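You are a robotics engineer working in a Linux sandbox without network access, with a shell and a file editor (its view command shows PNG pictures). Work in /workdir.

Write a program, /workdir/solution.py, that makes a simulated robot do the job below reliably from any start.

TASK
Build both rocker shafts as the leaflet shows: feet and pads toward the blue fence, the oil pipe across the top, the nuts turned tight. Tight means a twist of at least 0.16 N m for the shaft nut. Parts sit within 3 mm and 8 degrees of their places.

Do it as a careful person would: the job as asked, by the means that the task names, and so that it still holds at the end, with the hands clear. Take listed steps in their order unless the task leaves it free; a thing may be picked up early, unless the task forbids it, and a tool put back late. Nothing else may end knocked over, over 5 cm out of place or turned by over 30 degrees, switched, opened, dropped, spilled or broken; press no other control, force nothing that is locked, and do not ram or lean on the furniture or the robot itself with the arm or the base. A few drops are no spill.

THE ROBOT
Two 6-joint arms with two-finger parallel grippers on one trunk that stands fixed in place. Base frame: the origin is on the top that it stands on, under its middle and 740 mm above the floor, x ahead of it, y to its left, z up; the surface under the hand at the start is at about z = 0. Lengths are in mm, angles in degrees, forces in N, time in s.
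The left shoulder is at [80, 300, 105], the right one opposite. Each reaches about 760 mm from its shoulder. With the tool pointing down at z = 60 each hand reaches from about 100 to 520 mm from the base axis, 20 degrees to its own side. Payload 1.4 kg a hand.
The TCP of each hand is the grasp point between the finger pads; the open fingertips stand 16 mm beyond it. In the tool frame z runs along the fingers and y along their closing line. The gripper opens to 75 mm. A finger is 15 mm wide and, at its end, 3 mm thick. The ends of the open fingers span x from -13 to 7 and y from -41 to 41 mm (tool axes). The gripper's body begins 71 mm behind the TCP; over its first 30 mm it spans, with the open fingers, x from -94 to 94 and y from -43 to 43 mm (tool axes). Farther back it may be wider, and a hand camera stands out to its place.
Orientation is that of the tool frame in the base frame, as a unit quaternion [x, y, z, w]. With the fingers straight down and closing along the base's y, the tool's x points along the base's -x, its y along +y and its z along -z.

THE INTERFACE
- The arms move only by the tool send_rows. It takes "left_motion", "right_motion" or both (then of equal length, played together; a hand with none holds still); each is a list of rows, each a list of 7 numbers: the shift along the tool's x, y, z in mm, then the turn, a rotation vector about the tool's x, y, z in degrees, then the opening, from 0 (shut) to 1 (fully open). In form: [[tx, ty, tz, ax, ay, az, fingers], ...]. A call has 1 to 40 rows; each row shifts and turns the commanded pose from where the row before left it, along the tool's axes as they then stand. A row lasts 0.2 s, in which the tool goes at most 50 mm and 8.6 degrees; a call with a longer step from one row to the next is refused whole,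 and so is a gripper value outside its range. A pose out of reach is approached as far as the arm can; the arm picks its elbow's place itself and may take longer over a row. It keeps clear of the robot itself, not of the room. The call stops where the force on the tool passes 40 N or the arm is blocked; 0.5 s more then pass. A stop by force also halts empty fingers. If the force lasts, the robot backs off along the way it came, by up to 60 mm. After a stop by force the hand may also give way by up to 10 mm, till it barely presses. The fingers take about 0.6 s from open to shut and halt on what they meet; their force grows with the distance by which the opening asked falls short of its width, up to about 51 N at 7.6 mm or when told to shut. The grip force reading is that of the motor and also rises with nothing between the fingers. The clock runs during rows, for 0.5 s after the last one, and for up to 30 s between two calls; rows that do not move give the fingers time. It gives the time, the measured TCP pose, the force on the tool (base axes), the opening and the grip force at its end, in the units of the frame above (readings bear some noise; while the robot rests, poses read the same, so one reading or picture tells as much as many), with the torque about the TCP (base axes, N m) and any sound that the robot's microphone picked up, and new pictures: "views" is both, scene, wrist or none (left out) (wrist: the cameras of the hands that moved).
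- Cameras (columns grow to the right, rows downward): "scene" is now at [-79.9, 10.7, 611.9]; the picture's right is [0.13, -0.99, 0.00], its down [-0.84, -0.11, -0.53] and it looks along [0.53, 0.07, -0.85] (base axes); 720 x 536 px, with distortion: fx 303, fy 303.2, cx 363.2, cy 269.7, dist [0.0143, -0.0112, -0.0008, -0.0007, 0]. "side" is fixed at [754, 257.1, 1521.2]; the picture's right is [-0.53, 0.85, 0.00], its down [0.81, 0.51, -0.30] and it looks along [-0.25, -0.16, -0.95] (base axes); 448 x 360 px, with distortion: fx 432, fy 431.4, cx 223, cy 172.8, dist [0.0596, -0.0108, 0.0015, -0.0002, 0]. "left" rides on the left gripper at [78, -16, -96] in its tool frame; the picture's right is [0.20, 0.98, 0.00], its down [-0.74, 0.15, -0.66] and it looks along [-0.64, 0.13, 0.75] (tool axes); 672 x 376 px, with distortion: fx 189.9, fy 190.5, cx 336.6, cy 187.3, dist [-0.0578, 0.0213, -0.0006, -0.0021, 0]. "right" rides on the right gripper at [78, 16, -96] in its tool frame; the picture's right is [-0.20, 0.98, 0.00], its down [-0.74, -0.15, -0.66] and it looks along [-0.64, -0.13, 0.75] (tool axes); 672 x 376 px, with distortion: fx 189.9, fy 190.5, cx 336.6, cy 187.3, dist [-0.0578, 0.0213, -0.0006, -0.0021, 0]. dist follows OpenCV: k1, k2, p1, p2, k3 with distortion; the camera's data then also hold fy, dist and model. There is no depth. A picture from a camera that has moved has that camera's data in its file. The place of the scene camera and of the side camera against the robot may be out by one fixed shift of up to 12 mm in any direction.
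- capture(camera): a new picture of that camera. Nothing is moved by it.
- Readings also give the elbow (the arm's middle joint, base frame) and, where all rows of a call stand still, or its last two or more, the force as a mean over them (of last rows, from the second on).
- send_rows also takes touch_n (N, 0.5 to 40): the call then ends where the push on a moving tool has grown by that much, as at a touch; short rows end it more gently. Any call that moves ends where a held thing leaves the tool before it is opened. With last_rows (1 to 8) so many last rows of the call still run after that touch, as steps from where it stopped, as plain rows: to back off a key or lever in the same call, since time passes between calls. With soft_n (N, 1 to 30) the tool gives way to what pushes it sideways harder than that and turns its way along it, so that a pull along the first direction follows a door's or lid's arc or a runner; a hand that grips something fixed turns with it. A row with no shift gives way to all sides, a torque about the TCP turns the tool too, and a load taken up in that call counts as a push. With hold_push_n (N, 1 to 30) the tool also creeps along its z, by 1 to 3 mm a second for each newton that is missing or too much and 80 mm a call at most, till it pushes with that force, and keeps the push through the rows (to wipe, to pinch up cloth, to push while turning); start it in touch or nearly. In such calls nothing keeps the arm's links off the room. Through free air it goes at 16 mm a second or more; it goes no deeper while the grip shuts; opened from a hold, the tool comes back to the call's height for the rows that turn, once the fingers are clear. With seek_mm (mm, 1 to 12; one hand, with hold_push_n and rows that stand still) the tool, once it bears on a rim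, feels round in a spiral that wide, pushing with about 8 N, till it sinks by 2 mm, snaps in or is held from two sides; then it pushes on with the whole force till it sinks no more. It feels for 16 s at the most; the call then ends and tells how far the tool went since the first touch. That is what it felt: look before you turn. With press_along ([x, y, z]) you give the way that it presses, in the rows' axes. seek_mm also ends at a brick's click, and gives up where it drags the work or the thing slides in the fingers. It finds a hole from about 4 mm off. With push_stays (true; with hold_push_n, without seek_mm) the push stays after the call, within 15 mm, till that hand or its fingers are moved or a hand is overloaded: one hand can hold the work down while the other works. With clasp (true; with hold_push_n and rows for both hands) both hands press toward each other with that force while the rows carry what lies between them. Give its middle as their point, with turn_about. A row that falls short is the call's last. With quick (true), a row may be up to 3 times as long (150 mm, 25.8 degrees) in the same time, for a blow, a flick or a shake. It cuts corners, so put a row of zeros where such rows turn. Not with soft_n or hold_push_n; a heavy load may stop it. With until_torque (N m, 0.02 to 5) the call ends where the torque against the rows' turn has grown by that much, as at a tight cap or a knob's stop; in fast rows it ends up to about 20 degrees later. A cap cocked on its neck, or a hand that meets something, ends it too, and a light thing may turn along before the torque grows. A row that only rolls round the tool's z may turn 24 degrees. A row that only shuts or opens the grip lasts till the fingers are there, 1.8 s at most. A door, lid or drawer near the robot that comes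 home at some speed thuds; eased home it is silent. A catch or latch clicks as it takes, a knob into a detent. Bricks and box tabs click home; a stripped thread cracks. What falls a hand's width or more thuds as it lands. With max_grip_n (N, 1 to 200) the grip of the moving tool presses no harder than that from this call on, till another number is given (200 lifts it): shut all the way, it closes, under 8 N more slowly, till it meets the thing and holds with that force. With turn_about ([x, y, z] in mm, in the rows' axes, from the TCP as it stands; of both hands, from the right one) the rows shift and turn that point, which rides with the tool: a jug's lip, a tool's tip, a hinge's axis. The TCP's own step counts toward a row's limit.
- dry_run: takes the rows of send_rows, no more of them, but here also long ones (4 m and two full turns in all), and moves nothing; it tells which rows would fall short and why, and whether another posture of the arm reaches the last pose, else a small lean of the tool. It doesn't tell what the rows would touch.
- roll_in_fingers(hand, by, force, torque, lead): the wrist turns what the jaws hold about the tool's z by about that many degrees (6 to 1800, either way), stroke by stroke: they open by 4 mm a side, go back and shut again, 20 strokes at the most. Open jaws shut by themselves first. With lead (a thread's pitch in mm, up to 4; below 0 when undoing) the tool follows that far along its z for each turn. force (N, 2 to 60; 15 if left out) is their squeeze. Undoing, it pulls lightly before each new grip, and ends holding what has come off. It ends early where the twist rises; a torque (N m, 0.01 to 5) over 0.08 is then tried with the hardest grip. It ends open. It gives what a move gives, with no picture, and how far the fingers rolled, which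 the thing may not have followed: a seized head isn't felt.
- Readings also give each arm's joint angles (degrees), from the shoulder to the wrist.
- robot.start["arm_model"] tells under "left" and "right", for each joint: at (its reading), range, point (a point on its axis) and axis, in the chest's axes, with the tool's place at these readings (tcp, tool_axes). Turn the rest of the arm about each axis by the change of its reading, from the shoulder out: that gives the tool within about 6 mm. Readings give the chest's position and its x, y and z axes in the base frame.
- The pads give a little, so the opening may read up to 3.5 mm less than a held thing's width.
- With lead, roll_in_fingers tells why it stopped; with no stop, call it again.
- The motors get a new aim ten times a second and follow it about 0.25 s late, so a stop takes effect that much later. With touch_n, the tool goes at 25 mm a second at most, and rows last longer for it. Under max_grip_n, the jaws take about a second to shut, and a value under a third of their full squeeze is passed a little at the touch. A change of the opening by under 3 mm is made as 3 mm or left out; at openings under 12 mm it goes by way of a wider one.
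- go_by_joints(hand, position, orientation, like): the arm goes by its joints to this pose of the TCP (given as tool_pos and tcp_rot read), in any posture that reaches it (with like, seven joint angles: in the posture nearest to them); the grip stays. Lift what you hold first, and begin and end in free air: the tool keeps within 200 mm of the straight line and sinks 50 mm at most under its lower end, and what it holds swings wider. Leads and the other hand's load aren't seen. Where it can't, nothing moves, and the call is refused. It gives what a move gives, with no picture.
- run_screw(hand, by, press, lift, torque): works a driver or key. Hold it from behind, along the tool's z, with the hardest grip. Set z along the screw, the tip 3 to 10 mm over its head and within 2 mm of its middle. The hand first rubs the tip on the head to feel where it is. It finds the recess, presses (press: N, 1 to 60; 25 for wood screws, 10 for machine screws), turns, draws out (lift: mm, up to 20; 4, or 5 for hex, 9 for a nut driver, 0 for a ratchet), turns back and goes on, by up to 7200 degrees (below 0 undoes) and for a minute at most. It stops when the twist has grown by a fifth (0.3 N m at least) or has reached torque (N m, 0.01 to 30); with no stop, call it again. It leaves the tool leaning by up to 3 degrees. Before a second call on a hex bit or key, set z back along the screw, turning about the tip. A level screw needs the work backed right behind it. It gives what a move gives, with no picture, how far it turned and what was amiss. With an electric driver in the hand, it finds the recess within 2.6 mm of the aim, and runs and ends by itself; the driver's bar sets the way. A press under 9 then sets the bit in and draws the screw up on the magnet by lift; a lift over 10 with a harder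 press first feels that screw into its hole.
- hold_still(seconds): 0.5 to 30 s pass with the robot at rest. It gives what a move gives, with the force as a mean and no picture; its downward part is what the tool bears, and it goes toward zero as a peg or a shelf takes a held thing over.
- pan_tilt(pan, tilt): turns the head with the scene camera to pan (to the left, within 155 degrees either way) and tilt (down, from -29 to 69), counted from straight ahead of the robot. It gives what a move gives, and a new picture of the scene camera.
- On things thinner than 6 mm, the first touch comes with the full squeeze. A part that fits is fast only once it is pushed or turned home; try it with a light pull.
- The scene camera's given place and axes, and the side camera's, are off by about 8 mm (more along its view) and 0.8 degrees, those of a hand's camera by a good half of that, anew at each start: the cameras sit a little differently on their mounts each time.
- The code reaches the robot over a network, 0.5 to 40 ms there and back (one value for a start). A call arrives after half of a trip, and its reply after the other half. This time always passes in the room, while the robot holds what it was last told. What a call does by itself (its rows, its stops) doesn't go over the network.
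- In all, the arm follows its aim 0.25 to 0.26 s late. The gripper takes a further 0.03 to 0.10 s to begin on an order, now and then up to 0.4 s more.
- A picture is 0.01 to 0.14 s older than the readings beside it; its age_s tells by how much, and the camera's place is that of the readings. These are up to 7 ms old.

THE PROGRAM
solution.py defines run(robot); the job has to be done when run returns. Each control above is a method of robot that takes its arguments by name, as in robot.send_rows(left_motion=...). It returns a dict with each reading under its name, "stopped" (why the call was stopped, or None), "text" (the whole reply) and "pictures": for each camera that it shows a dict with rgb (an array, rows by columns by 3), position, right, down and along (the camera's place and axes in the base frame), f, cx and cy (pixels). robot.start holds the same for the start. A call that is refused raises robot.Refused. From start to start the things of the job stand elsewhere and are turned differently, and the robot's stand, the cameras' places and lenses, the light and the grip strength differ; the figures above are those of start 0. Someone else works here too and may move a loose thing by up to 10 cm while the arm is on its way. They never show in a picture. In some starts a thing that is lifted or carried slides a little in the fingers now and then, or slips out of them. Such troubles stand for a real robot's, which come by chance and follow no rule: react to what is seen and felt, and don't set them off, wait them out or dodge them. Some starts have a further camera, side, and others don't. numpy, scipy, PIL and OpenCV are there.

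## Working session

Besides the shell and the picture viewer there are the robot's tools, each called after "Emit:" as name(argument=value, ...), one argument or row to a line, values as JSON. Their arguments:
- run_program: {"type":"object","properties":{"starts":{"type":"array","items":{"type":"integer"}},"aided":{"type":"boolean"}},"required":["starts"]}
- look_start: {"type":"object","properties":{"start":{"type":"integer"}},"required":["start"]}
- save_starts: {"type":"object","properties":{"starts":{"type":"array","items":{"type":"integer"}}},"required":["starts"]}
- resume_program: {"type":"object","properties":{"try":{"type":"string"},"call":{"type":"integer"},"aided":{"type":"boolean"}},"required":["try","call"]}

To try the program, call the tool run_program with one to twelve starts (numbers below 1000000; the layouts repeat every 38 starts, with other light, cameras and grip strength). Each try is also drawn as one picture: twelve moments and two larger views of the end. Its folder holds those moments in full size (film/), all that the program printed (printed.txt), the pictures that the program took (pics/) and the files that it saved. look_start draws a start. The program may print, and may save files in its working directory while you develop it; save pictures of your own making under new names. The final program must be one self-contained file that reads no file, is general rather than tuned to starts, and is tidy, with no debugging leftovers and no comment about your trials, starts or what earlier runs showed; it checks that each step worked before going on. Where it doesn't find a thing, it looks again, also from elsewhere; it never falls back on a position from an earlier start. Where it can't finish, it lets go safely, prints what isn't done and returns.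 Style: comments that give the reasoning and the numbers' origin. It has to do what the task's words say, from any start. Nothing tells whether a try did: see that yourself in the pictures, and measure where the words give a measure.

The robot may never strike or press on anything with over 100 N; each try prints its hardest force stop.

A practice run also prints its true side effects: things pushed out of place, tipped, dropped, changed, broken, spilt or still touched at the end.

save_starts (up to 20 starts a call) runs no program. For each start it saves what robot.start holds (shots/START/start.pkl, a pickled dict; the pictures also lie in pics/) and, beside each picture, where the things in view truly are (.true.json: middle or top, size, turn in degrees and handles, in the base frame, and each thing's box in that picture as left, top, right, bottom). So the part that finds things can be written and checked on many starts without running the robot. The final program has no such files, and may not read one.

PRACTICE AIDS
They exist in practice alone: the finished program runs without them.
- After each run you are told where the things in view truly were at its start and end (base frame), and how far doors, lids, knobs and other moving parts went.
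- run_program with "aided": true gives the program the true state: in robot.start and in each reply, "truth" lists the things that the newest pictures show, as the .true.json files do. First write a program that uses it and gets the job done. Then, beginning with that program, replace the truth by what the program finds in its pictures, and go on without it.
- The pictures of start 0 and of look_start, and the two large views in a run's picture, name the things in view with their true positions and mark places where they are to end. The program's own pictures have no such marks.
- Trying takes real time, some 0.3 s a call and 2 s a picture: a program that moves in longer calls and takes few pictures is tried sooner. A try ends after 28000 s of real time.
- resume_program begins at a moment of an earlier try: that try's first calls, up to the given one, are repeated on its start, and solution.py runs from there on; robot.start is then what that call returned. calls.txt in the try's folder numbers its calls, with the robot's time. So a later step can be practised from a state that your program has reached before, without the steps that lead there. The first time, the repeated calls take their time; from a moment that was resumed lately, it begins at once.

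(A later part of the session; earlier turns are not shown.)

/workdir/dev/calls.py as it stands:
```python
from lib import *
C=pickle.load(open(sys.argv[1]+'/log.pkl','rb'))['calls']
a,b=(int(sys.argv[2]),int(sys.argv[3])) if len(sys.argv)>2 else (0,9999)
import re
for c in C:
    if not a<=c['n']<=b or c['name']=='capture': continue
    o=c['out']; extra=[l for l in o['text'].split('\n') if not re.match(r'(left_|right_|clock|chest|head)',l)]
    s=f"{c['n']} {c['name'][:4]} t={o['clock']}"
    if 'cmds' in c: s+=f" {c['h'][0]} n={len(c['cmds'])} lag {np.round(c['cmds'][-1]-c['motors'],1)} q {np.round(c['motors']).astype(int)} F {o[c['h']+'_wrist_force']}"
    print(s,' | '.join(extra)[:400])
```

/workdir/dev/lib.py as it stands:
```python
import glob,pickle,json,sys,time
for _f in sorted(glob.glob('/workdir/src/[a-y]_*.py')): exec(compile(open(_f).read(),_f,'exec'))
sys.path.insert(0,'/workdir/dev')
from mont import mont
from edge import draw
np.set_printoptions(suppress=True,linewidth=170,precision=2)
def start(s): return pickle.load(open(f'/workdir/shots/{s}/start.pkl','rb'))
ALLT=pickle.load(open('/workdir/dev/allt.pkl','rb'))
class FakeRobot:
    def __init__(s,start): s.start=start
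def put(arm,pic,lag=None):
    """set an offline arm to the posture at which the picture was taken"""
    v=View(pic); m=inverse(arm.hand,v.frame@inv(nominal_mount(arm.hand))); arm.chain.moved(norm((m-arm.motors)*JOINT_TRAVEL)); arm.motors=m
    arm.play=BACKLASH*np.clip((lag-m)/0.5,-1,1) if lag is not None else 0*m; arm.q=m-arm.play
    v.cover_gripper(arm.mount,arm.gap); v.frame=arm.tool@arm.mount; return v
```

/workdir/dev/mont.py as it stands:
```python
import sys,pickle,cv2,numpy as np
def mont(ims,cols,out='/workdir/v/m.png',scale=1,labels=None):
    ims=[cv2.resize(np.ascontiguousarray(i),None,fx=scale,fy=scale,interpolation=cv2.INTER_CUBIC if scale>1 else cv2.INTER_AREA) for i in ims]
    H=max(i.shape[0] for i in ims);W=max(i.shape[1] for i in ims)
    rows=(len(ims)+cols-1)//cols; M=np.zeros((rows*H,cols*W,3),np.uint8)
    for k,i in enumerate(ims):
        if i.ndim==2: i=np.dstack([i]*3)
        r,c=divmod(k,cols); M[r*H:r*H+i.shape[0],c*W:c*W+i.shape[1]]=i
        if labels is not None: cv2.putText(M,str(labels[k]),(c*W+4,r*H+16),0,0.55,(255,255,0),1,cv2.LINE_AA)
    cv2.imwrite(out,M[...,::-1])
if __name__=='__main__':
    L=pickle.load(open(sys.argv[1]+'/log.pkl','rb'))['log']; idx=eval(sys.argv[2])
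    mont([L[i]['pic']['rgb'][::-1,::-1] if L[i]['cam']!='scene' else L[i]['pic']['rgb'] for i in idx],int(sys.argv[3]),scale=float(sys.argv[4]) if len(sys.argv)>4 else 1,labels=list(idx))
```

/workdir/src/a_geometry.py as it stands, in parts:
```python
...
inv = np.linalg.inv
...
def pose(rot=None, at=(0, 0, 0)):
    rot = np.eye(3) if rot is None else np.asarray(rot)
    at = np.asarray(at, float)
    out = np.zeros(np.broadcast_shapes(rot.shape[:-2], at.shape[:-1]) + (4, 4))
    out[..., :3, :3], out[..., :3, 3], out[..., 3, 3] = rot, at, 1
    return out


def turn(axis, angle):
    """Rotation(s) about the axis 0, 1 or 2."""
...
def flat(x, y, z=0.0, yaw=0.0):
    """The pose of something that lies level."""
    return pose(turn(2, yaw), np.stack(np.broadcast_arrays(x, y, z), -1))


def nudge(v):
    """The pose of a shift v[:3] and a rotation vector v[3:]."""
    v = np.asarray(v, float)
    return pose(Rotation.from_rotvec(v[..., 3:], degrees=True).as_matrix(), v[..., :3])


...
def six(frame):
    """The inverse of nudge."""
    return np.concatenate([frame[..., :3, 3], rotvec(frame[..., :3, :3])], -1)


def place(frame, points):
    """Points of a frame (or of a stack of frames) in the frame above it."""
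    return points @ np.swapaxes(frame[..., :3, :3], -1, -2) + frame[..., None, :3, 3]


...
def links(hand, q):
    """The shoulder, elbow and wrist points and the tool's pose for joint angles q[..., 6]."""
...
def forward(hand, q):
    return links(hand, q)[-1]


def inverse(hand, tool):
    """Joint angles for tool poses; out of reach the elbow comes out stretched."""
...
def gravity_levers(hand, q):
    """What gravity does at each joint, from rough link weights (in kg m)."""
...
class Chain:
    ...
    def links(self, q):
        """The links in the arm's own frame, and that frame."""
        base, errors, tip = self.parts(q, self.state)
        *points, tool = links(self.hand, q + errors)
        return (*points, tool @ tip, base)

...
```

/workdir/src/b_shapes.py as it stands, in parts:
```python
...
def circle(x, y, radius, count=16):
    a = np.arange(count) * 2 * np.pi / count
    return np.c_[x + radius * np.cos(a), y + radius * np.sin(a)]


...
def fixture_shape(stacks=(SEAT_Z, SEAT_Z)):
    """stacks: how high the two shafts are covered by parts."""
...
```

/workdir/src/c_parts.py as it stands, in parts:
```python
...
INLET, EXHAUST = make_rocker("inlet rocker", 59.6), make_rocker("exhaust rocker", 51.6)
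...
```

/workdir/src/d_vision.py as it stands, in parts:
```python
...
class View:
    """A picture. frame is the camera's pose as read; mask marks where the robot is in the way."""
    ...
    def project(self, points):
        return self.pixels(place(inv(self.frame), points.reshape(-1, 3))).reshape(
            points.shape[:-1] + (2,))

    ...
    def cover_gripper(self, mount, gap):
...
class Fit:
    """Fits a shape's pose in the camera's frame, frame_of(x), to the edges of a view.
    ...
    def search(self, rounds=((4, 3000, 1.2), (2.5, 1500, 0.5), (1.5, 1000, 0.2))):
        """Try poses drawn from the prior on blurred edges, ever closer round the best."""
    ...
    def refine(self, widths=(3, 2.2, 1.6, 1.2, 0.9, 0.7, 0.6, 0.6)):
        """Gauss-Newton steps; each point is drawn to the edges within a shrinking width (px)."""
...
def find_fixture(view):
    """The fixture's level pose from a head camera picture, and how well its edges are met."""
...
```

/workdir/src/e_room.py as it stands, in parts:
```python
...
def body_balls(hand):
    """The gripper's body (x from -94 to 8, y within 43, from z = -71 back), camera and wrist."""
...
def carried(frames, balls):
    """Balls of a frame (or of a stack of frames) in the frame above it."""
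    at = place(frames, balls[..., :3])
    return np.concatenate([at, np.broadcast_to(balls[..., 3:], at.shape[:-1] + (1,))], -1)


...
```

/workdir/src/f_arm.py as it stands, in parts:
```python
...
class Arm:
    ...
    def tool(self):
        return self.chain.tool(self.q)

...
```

View /workdir/v/m.png

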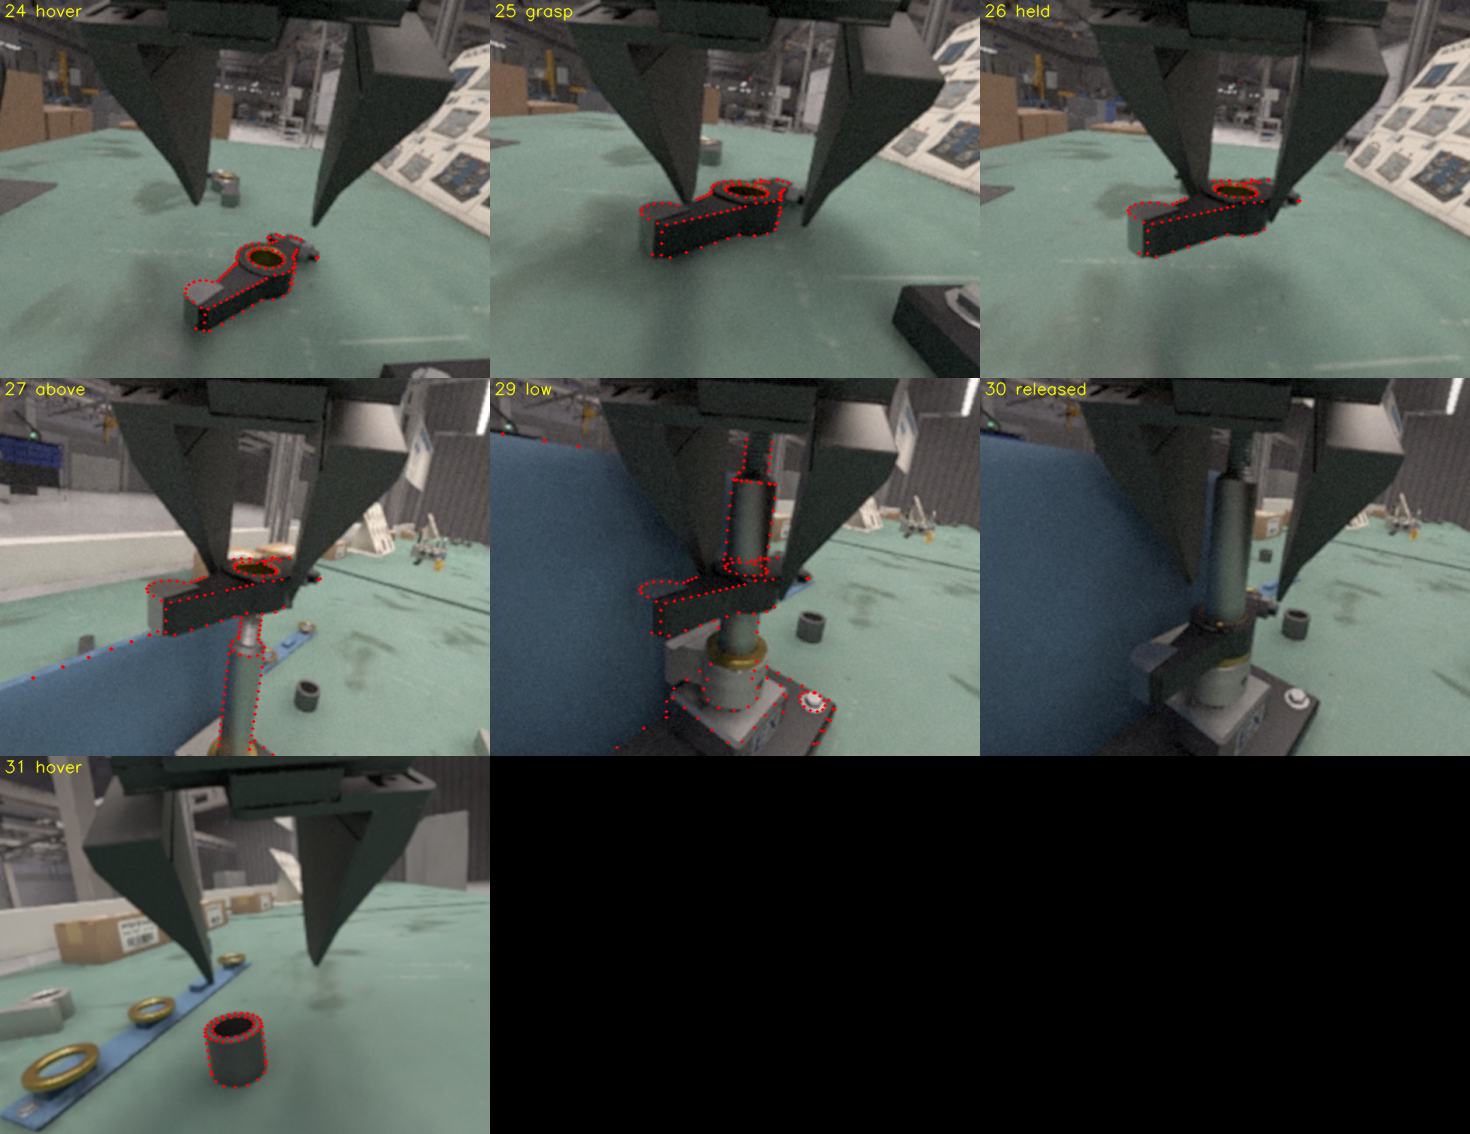

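```bash
cd /workdir/dev && python3 calls.py ../runs/015_start38 128 128 | cut -c1-500; cat > lag.py <<'EOF'
from lib import *
rows=[]
for r in sys.argv[1:]:
    C=pickle.load(open(r+'/log.pkl','rb'))['calls']
    for c in C:
        if 'cmds' not in c or c['name']!='send_rows' or len(c['cmds'])<6 or c['out']['stopped']: continue
        m=c['motors']; tool=forward(c['h'],m)
        cm=c['cmds']; lag=cm[-1]-m
        # free air: away from the shaft
        if np.hypot(tool[0,3]-360,tool[1,3]+15)<25 and tool[2,3]<185: continue
        d=cm[-4]-cm[max(0,len(cm)-9)]; mono=np.abs(np.diff(cm[max(0,len(cm)-9):-3],axis=0).sum(0))>0.95*np.abs(np.diff(cm[max(0,len(cm)-9):-3],axis=0)).sum(0)
        rows.append((r[-7:]+c['h'][0],lag,d,mono,gravity_levers(c['h'],m),m,c['out'][c['h']+'_finger_gap']))
for j in range(6):
    print('joint',j+1)
    for key in sorted({r[0] for r in rows}):
        R=[r for r in rows if r[0]==key and abs(r[2][j])>3 and r[3][j]]
        for s in (1,-1):
            print('  ',key,s,' '.join('%.1f:%.2f'%(r[4][j]*(1 if j<3 else 10),r[1][j]) if j else '%.2f'%r[1][j] for r in sorted(R,key=lambda r:r[4][j]) if r[2][j]*s>0))
EOF
python3 lag.py ../runs/014_start0 ../runs/015_start38
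```

```text
128 send t=359.2 right joints allow a turn about the tool's z of: [10.0, -230.0] | the right forearm leant on something, up to 10 N | stops so far: 1 | stopped in row 8 (right hand): the arm was blocked; the commanded pose is now the measured one
joint 1
   _start0l 1 0.59 0.28 0.51
   _start0l -1 -0.42 -0.25 -0.20 -0.50
   _start0r 1 0.30 0.41 0.27 -0.02
   _start0r -1 -0.36 -0.39 -0.60 -0.21
   start38l 1 0.66 0.22 0.54 0.37 0.35
   start38l -1 -0.27 -0.41 -0.13 -0.38
   start38r 1 0.50 0.48 0.23 0.24 0.35 0.18
   start38r -1 -0.51 -0.45 -0.44 -0.61 -0.17 -0.47
joint 2
   _start0l 1 0.3:1.05 1.1:1.53
   _start0l -1 0.1:-0.33 0.4:-1.28 0.6:-1.19
   _start0r 1 0.4:0.43 0.6:0.88 0.8:0.78 1.1:0.99
   _start0r -1 0.2:-0.58 0.4:-0.95
   start38l 1 0.5:0.95 0.7:0.47 1.0:1.83
   start38l -1 0.1:-0.61 0.3:-0.67 0.4:-1.06
   start38r 1 0.4:0.74 0.6:0.63 0.7:1.10 0.8:1.10 0.9:0.91 0.9:1.14 1.2:0.05
   start38r -1 0.3:-0.61 0.4:-1.00 0.4:-1.15 0.5:-1.28
joint 3
   _start0l 1 0.5:0.98 0.5:0.64 0.5:0.66
   _start0l -1 0.5:-1.47 0.5:-1.69
   _start0r 1 0.4:0.74 0.5:1.00 0.5:1.02 0.5:0.97 0.6:0.58
   _start0r -1 0.5:-1.41 0.5:-0.68 0.5:-1.10 0.6:-1.47
   start38l 1 0.4:0.86 0.5:0.41 0.5:0.73 0.5:-0.01 0.6:1.08
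   start38l -1 0.5:-1.49 0.5:-1.67 0.5:-2.89 0.6:-1.34 0.6:-1.73
   start38r 1 0.4:0.86 0.5:1.18 0.5:0.87 0.5:1.03 0.5:0.96 0.5:1.47 0.5:0.78 0.6:0.68
   start38r -1 0.5:-0.92 0.5:-1.15 0.5:0.98 0.5:-0.41 0.5:-1.83 0.5:-0.89
joint 4
   _start0l 1 0.1:0.72
   _start0l -1 0.2:-0.43
   _start0r 1 -0.2:0.24 -0.2:0.92 0.1:0.53 0.5:0.01
   _start0r -1 -0.2:-0.50 0.6:-0.43 0.7:-0.58 0.7:-0.83
   start38l 1 -0.1:0.90 0.4:1.11 0.7:0.81
   start38l -1 -0.2:-0.60 -0.1:-0.52 0.5:-1.26
   start38r 1 -0.2:0.51 -0.1:0.69 0.1:0.28 0.1:0.64 0.4:0.01 0.5:0.90 0.5:0.69 0.6:0.75
   start38r -1 -0.1:-0.79 -0.1:-0.22 -0.1:-0.38 0.7:-0.84
joint 5
   _start0l 1 -0.2:0.83 -0.0:0.43 -0.0:0.58
   _start0l -1 0.1:-0.57 0.3:-0.86 0.4:-1.14
   _start0r 1 -0.3:1.39 -0.2:0.72
   _start0r -1 0.0:-0.33 0.2:-0.81 0.3:-0.92 0.3:-0.78
   start38l 1 -0.2:0.83 -0.1:0.56
   start38l -1 0.0:-0.43 0.1:-0.62 0.2:-1.02 0.3:-1.00
   start38r 1 -0.3:1.02 -0.3:1.05 -0.2:1.28 -0.2:0.84
   start38r -1 -0.2:-0.60 -0.0:-0.57 0.0:-0.45 0.0:-0.53 0.3:-0.74
joint 6
   _start0l 1 -0.0:0.89 0.0:0.77 0.0:0.55
   _start0l -1 -0.0:-0.82 -0.0:-0.53 0.0:-0.58
   _start0r 1 -0.0:0.31 -0.0:0.79 0.0:0.69
   _start0r -1 -0.0:-0.50 -0.0:-0.65 0.0:-1.01 0.0:-0.71
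   start38l 1 -0.0:0.35 0.0:0.53
   start38l -1 -0.0:-0.49 -0.0:-0.75 -0.0:-0.78 -0.0:-0.56 0.0:-0.32
   start38r 1 -0.0:0.68 -0.0:0.77 -0.0:0.50 -0.0:0.56 0.0:0.89 0.0:0.86
   start38r -1 -0.0:-0.77 -0.0:-0.83 -0.0:-0.63 -0.0:-0.60
```

```bash
cd /workdir/dev && cat > t8.py <<'EOF'
from lib import *
D=pickle.load(open('../runs/015_start38/log.pkl','rb')); L=D['log']; F=D['F']; print(F)
for i,z in ((29,90),(30,66)):
    l=L[i]; v=View(l['pic']); v.cover_gripper(l['mount'],l['gap']); C=l['frame']; sh=fixture_shape((40,z+16))
    f=Fit(v,sh,lambda x:inv(C@nudge(x))@F,[2,2,2,.3,.3,.3]).search(((3,1500,1),(1.5,1000,0.4))).refine(); C=C@nudge(f.x)
    g=Fit(v,EXHAUST.shape,lambda x:inv(C)@F@flat(65+x[...,0],x[...,1],z+x[...,2],x[...,3]),[.3,.3,2,8],[(sh,inv(flat(65,0,z)))]).search(((2,1000,1),)).refine(); print(i,g.x,g.support)
c=[c for c in D['calls'] if c['n']==128][0]; o=c['out']; print(o['right_joint angles'],o['right_tool_pos'],o['right_elbow'])
ja=o['right_joint angles']; m=inverse('right',pose(Rotation.from_quat(o['right_tcp_rot']).as_matrix(),o['right_tool_pos']))
sh,el,wr,pv,T=links('right',m); l=L[31]; corr=l['frame']@inv(l['mount'])@inv(forward('right',l['q']))
print('fixture frame: elbow,wrist,pivot',place(inv(F),np.array([el,wr,pv])), 'corr',six(corr), place(inv(F)@corr,np.array([el,wr,pv])))
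EOF
python3 t8.py
```

```text
[[  0.01   1.     0.   359.9 ]
 [ -1.     0.01   0.    60.67]
 [  0.     0.     1.     0.  ]
 [  0.     0.     0.     1.  ]]
29 [ 0.02 -0.01  0.53 -0.88] 0.5006427231411297
30 [ 0.21 -0.07 -0.13  9.26] 0.5567953293374259
[35.0, 21.3, 0.0, 103.9, 60.3, 129.5, 102.9] [378.9, -165.2, 29.4] [154.8, -233.9, 351.1]
fixture frame: elbow,wrist,pivot [[ 292.45 -207.56  351.  ]
 [ 159.26  -14.24  258.85]
 [ 163.25  -20.03  185.18]] corr [-21.91 -17.9   12.49  -0.94   2.12   5.2 ] [[ 289.12 -196.24  360.81]
 [ 140.68  -19.3   259.49]
 [ 146.49  -27.38  186.16]]
```

View /workdir/runs/015_start38/film.png

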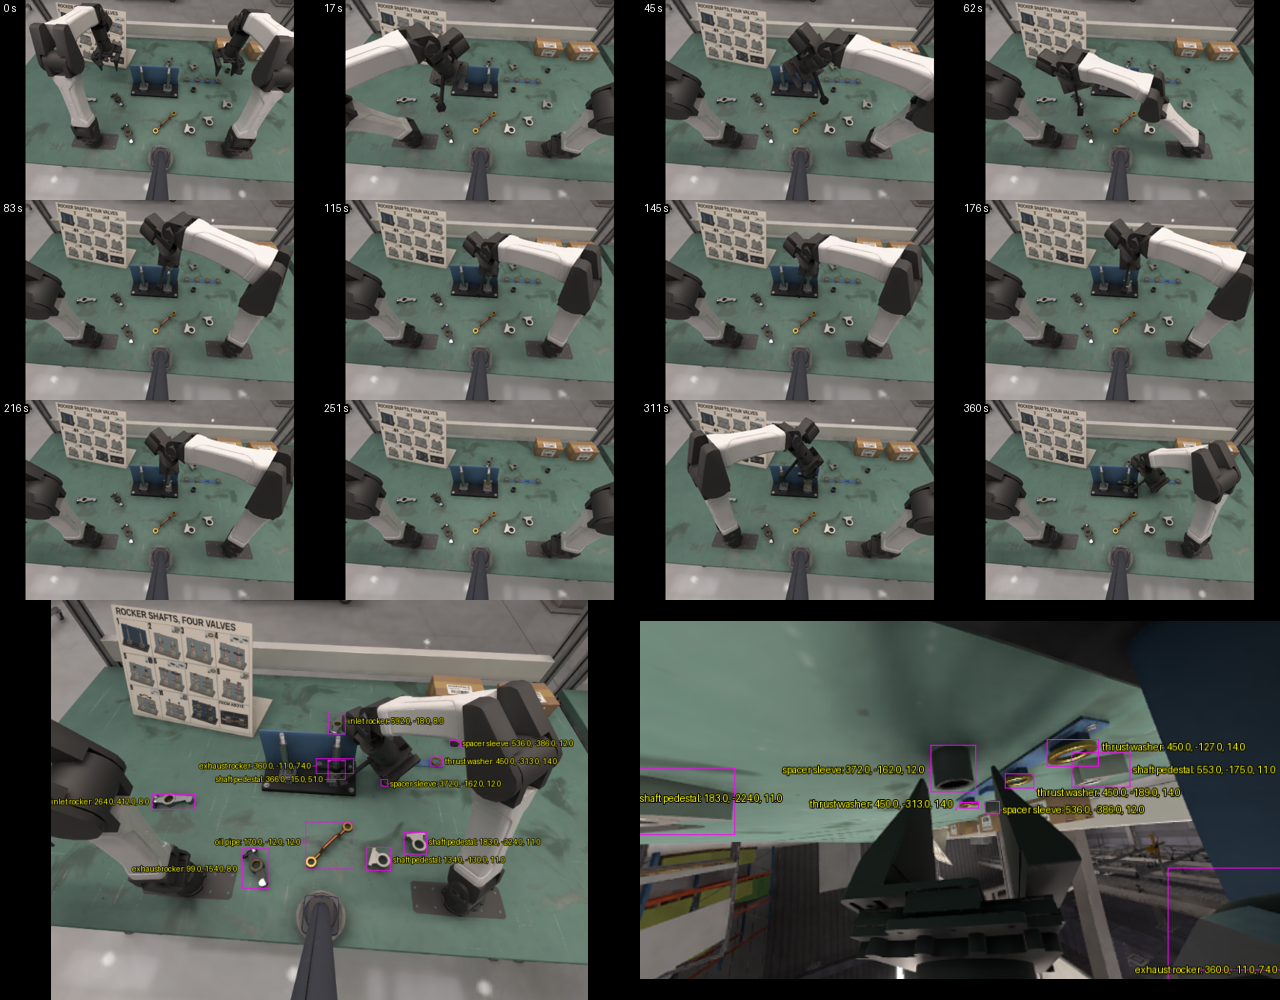

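```bash
cd /workdir/dev && ls ../runs/015_start38/pics | head -8; ls ../runs/015_start38/film; cat > t9.py <<'EOF'
from lib import *
from PIL import Image
ims=[]
for s,cams in ((0,('scene',)),(5,('scene',)),(21,('scene',))):
    st=start(s); v=View(st['pictures']['scene']); F,_=find_fixture(v)
    for h in ('left','right'):
        m=inverse(h,pose(Rotation.from_quat(st[h+'_tcp_rot']).as_matrix(),st[h+'_tool_pos'])); sh,el,wr,pv,T=links(h,m)
        ims.append((View(st['pictures']['scene']),h,m))
D=pickle.load(open('../runs/015_start38/log.pkl','rb')); j=json.load(open(sorted(glob.glob('../runs/015_start38/pics/*scene.json'))[0])) if glob.glob('../runs/015_start38/pics/*scene.json') else None
print(j)
EOF
python3 t9.py; python3 -c "
import pickle;s=pickle.load(open('/workdir/shots/0/start.pkl','rb'));print(s['arm_model']['right'])" | cut -c1-1500
```

```text
000_left.json
000_left.png
000_right.json
000_right.png
000_scene.json
000_scene.png
000_side.json
000_side.png
00_0s.png
01_17s.png
02_45s.png
03_62s.png
04_83s.png
05_115s.png
06_145s.png
07_176s.png
08_216s.png
09_251s.png
10_311s.png
11_360s.png
{'position': [-80.0, 5.6, 611.3], 'right': [0.0706, -0.9975, 0.0], 'down': [-0.8496, -0.0601, -0.524], 'along': [0.5227, 0.037, -0.8517], 'f': 352.8, 'cx': 363.2, 'cy': 269.7, 'fy': 353.0, 'dist': [0.0143, -0.0112, -0.0008, -0.0007, 0], 'model': 'radial', 'age_s': 0.053}
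{'at': [0.51, 25.29, 0.0, 73.62, 81.69, 89.47, 0.91], 'range': [[-148.0, 173.0], [-88.0, 118.0], [0.0, 0.0], [2.0, 175.0], [-88.0, 88.0], [2.0, 178.0], [-118.0, 118.0]], 'point': [[60.0, -300.0, -40.9], [80.0, -299.8, 0.0], [80.0, -299.8, 0.0], [192.8, -298.8, 238.7], [444.1, -296.5, 260.1], [482.8, -296.2, 185.7], [443.0, -296.2, 150.8]], 'axis': [[0.0, 0.0, 1.0], [-0.0089, 1.0, 0.0], [0.0, 0.0, 0.0], [-0.0089, 1.0, 0.0], [-0.0089, 1.0, 0.0], [-0.9999, -0.0089, 0.0104], [-0.0104, 0.0091, -0.9999]], 'slides': [False, False, False, False, False, False, False], 'tcp': [397.6, -294.7, 20.2], 'tool_axes': [[-0.9999, 0.0069, 0.0105], [0.007, 0.9999, 0.0091], [-0.0104, 0.0091, -0.9999]]}
```

```bash
cd /workdir/dev && cat > t9.py <<'EOF'
from lib import *
from PIL import Image
D=pickle.load(open('../runs/015_start38/log.pkl','rb')); j=json.load(open('../runs/015_start38/pics/000_scene.json'))
j['rgb']=np.array(Image.open('../runs/015_start38/pics/000_scene.png').convert('RGB')); v=View(j); F,_=find_fixture(v)
ims=[]
for f,h,t in (('04_83s','right',83),('07_176s','right',176),('10_311s','left',311),('11_360s','right',360),('00_0s','left',0),('02_45s','right',45)):
    im=np.array(Image.open(f'../runs/015_start38/film/{f}.png').convert('RGB'))
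    c=min(D['calls'],key=lambda c:abs(c['out']['clock']-t)); o=c['out']; print(im.shape,o['clock'])
    m=inverse(h,pose(Rotation.from_quat(o[h+'_tcp_rot']).as_matrix(),o[h+'_tool_pos'])); sh,el,wr,pv,T=links(h,m)
    R=turn(2,m[0])@turn(1,m[1:4].sum())
    c0=v.project(pv[None])[0]; x0,y0=int(np.clip(c0[0]-100,0,520)),int(np.clip(c0[1]-90,0,336)); sc=3
    out=cv2.resize((255*(im[y0:y0+200,x0:x0+200]/255.)**0.6).astype(np.uint8),None,fx=sc,fy=sc,interpolation=cv2.INTER_CUBIC)
    P=lambda p:tuple(((v.project(np.array([p]))[0]-[x0,y0])*sc).astype(int))
    def ball(p,r,col): cv2.circle(out,P(p),int(sc*r*v.focal[0]/place(inv(v.frame),np.array([p]))[0,2]),col,1)
    for p,r in ((wr,42),(pv,38),(wr*.75+el*.25,42),(el,45)): ball(p,r,(255,0,0))
    for k in (-60,-40,-20,20,40,60,80): cv2.circle(out,P(pv+k*R[:,0]),2,(255,255,0) if k>0 else (0,255,255),-1)
    for b in carried(T,body_balls(h)): ball(b[:3],b[3],(0,0,255))
    ims.append(out)
mont(ims,3)
EOF
python3 t9.py
```

```text
Traceback (most recent call last):
  File "/workdir/dev/t9.py", line 8, in <module>
    c=min(D['calls'],key=lambda c:abs(c['out']['clock']-t)); o=c['out']; print(im.shape,o['clock'])
  File "/workdir/dev/t9.py", line 8, in <lambda>
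    c=min(D['calls'],key=lambda c:abs(c['out']['clock']-t)); o=c['out']; print(im.shape,o['clock'])
                                      ~~~~~~~~^^^^^^^^^
KeyError: 'clock'
```

View /workdir/v/m.png

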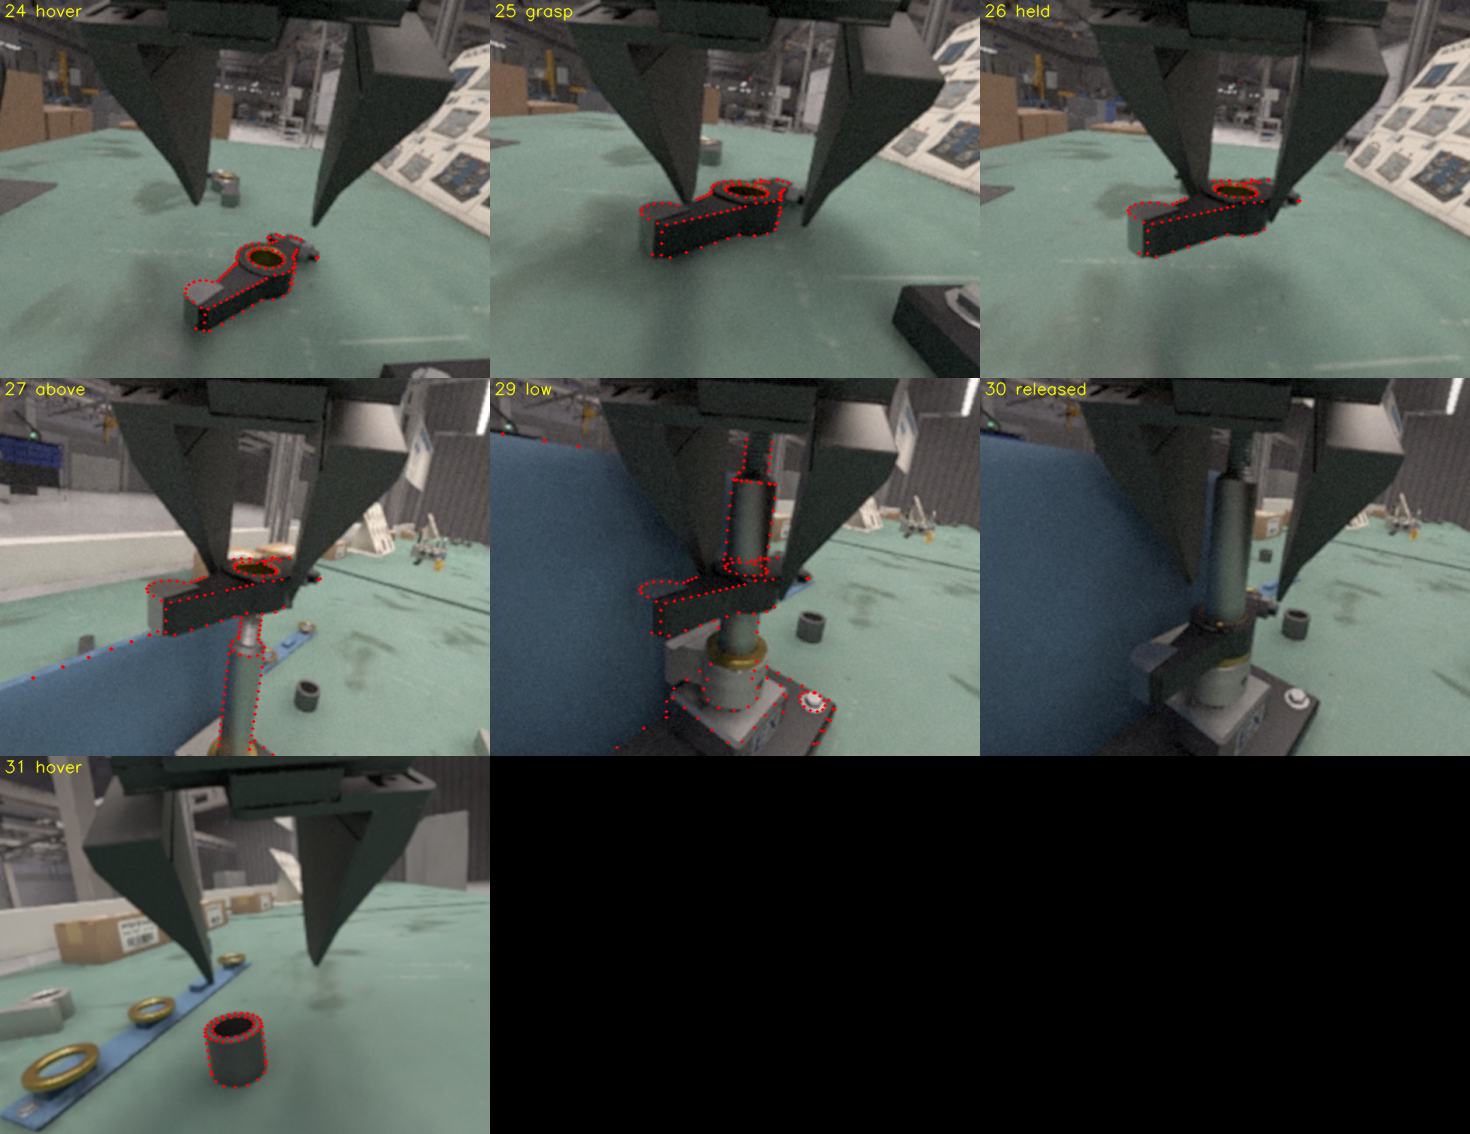

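```bash
cd /workdir/dev && sed -i "s/abs(c\['out'\]\['clock'\]-t)/abs(c['out'].get('clock',-99)-t)/" t9.py && python3 t9.py && python3 -c "
import cv2;im=cv2.imread('/workdir/v/m.png');cv2.imwrite('/workdir/v/m.png',cv2.resize(im,None,fx=.75,fy=.75,interpolation=cv2.INTER_AREA))"
```

```text
(400, 640, 3) 83.4
(400, 640, 3) 176.0
(400, 640, 3) 311.1
(400, 640, 3) 360.0
(400, 640, 3) 1.3
(400, 640, 3) 45.4
```

View /workdir/v/m.png

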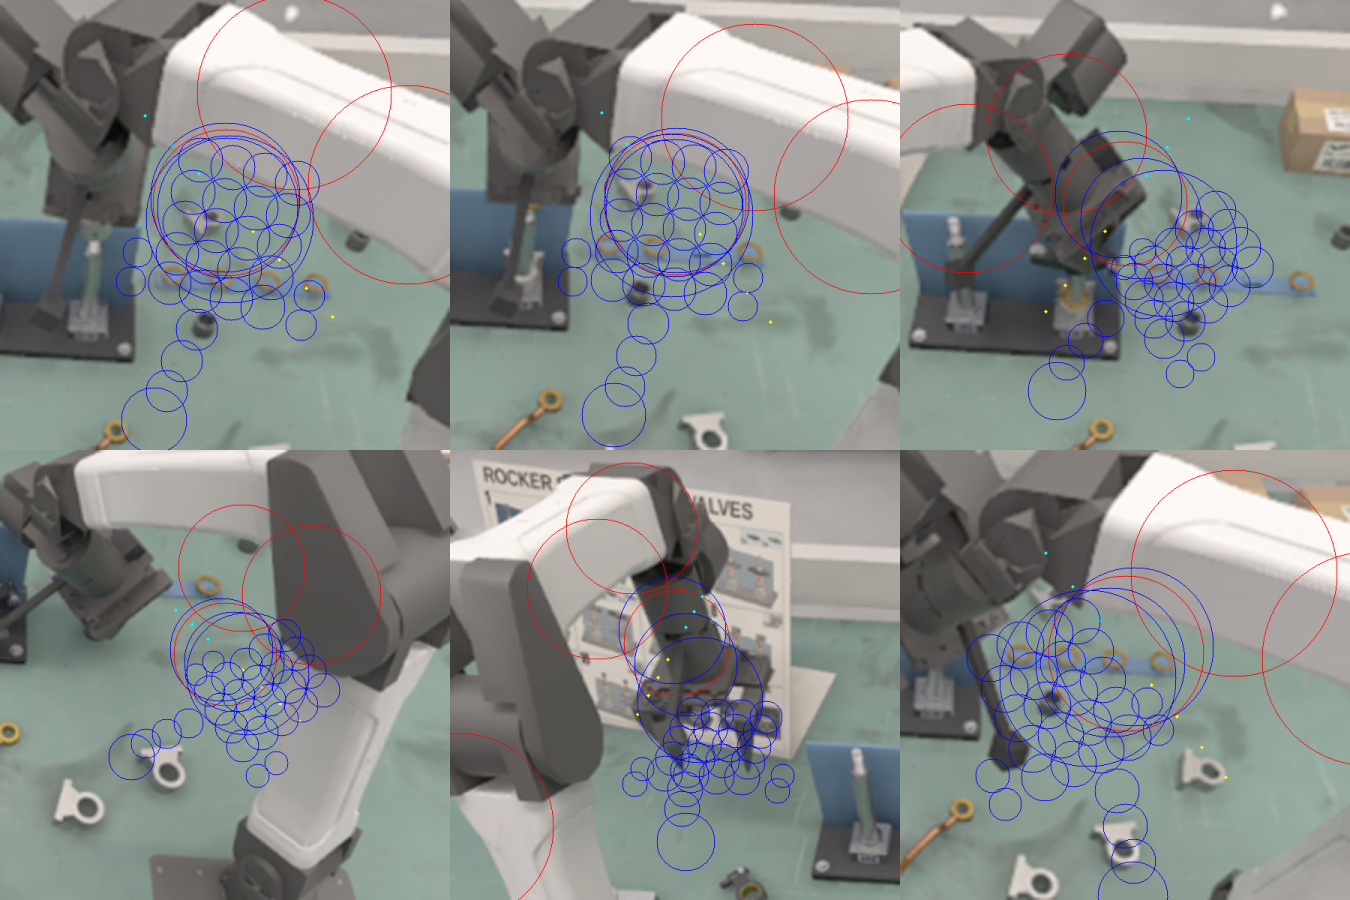

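```bash
cd /workdir/dev && sed -i "s#convert('RGB'))\$#convert('RGB'))#; s#    c=min(D#    im=cv2.resize(im[:,51:588],(720,536),interpolation=cv2.INTER_CUBIC); c=min(D#; s#for b in carried(T,body_balls(h)): ball#for b in carried(T,body_balls(h))[[0,3,16,19,22,23,24,25,26,27]]: ball#" t9.py && python3 t9.py >/dev/null && python3 -c "
import cv2;im=cv2.imread('/workdir/v/m.png');cv2.imwrite('/workdir/v/m.png',cv2.resize(im,None,fx=.75,fy=.75,interpolation=cv2.INTER_AREA))"
```

```text
(no output)
```

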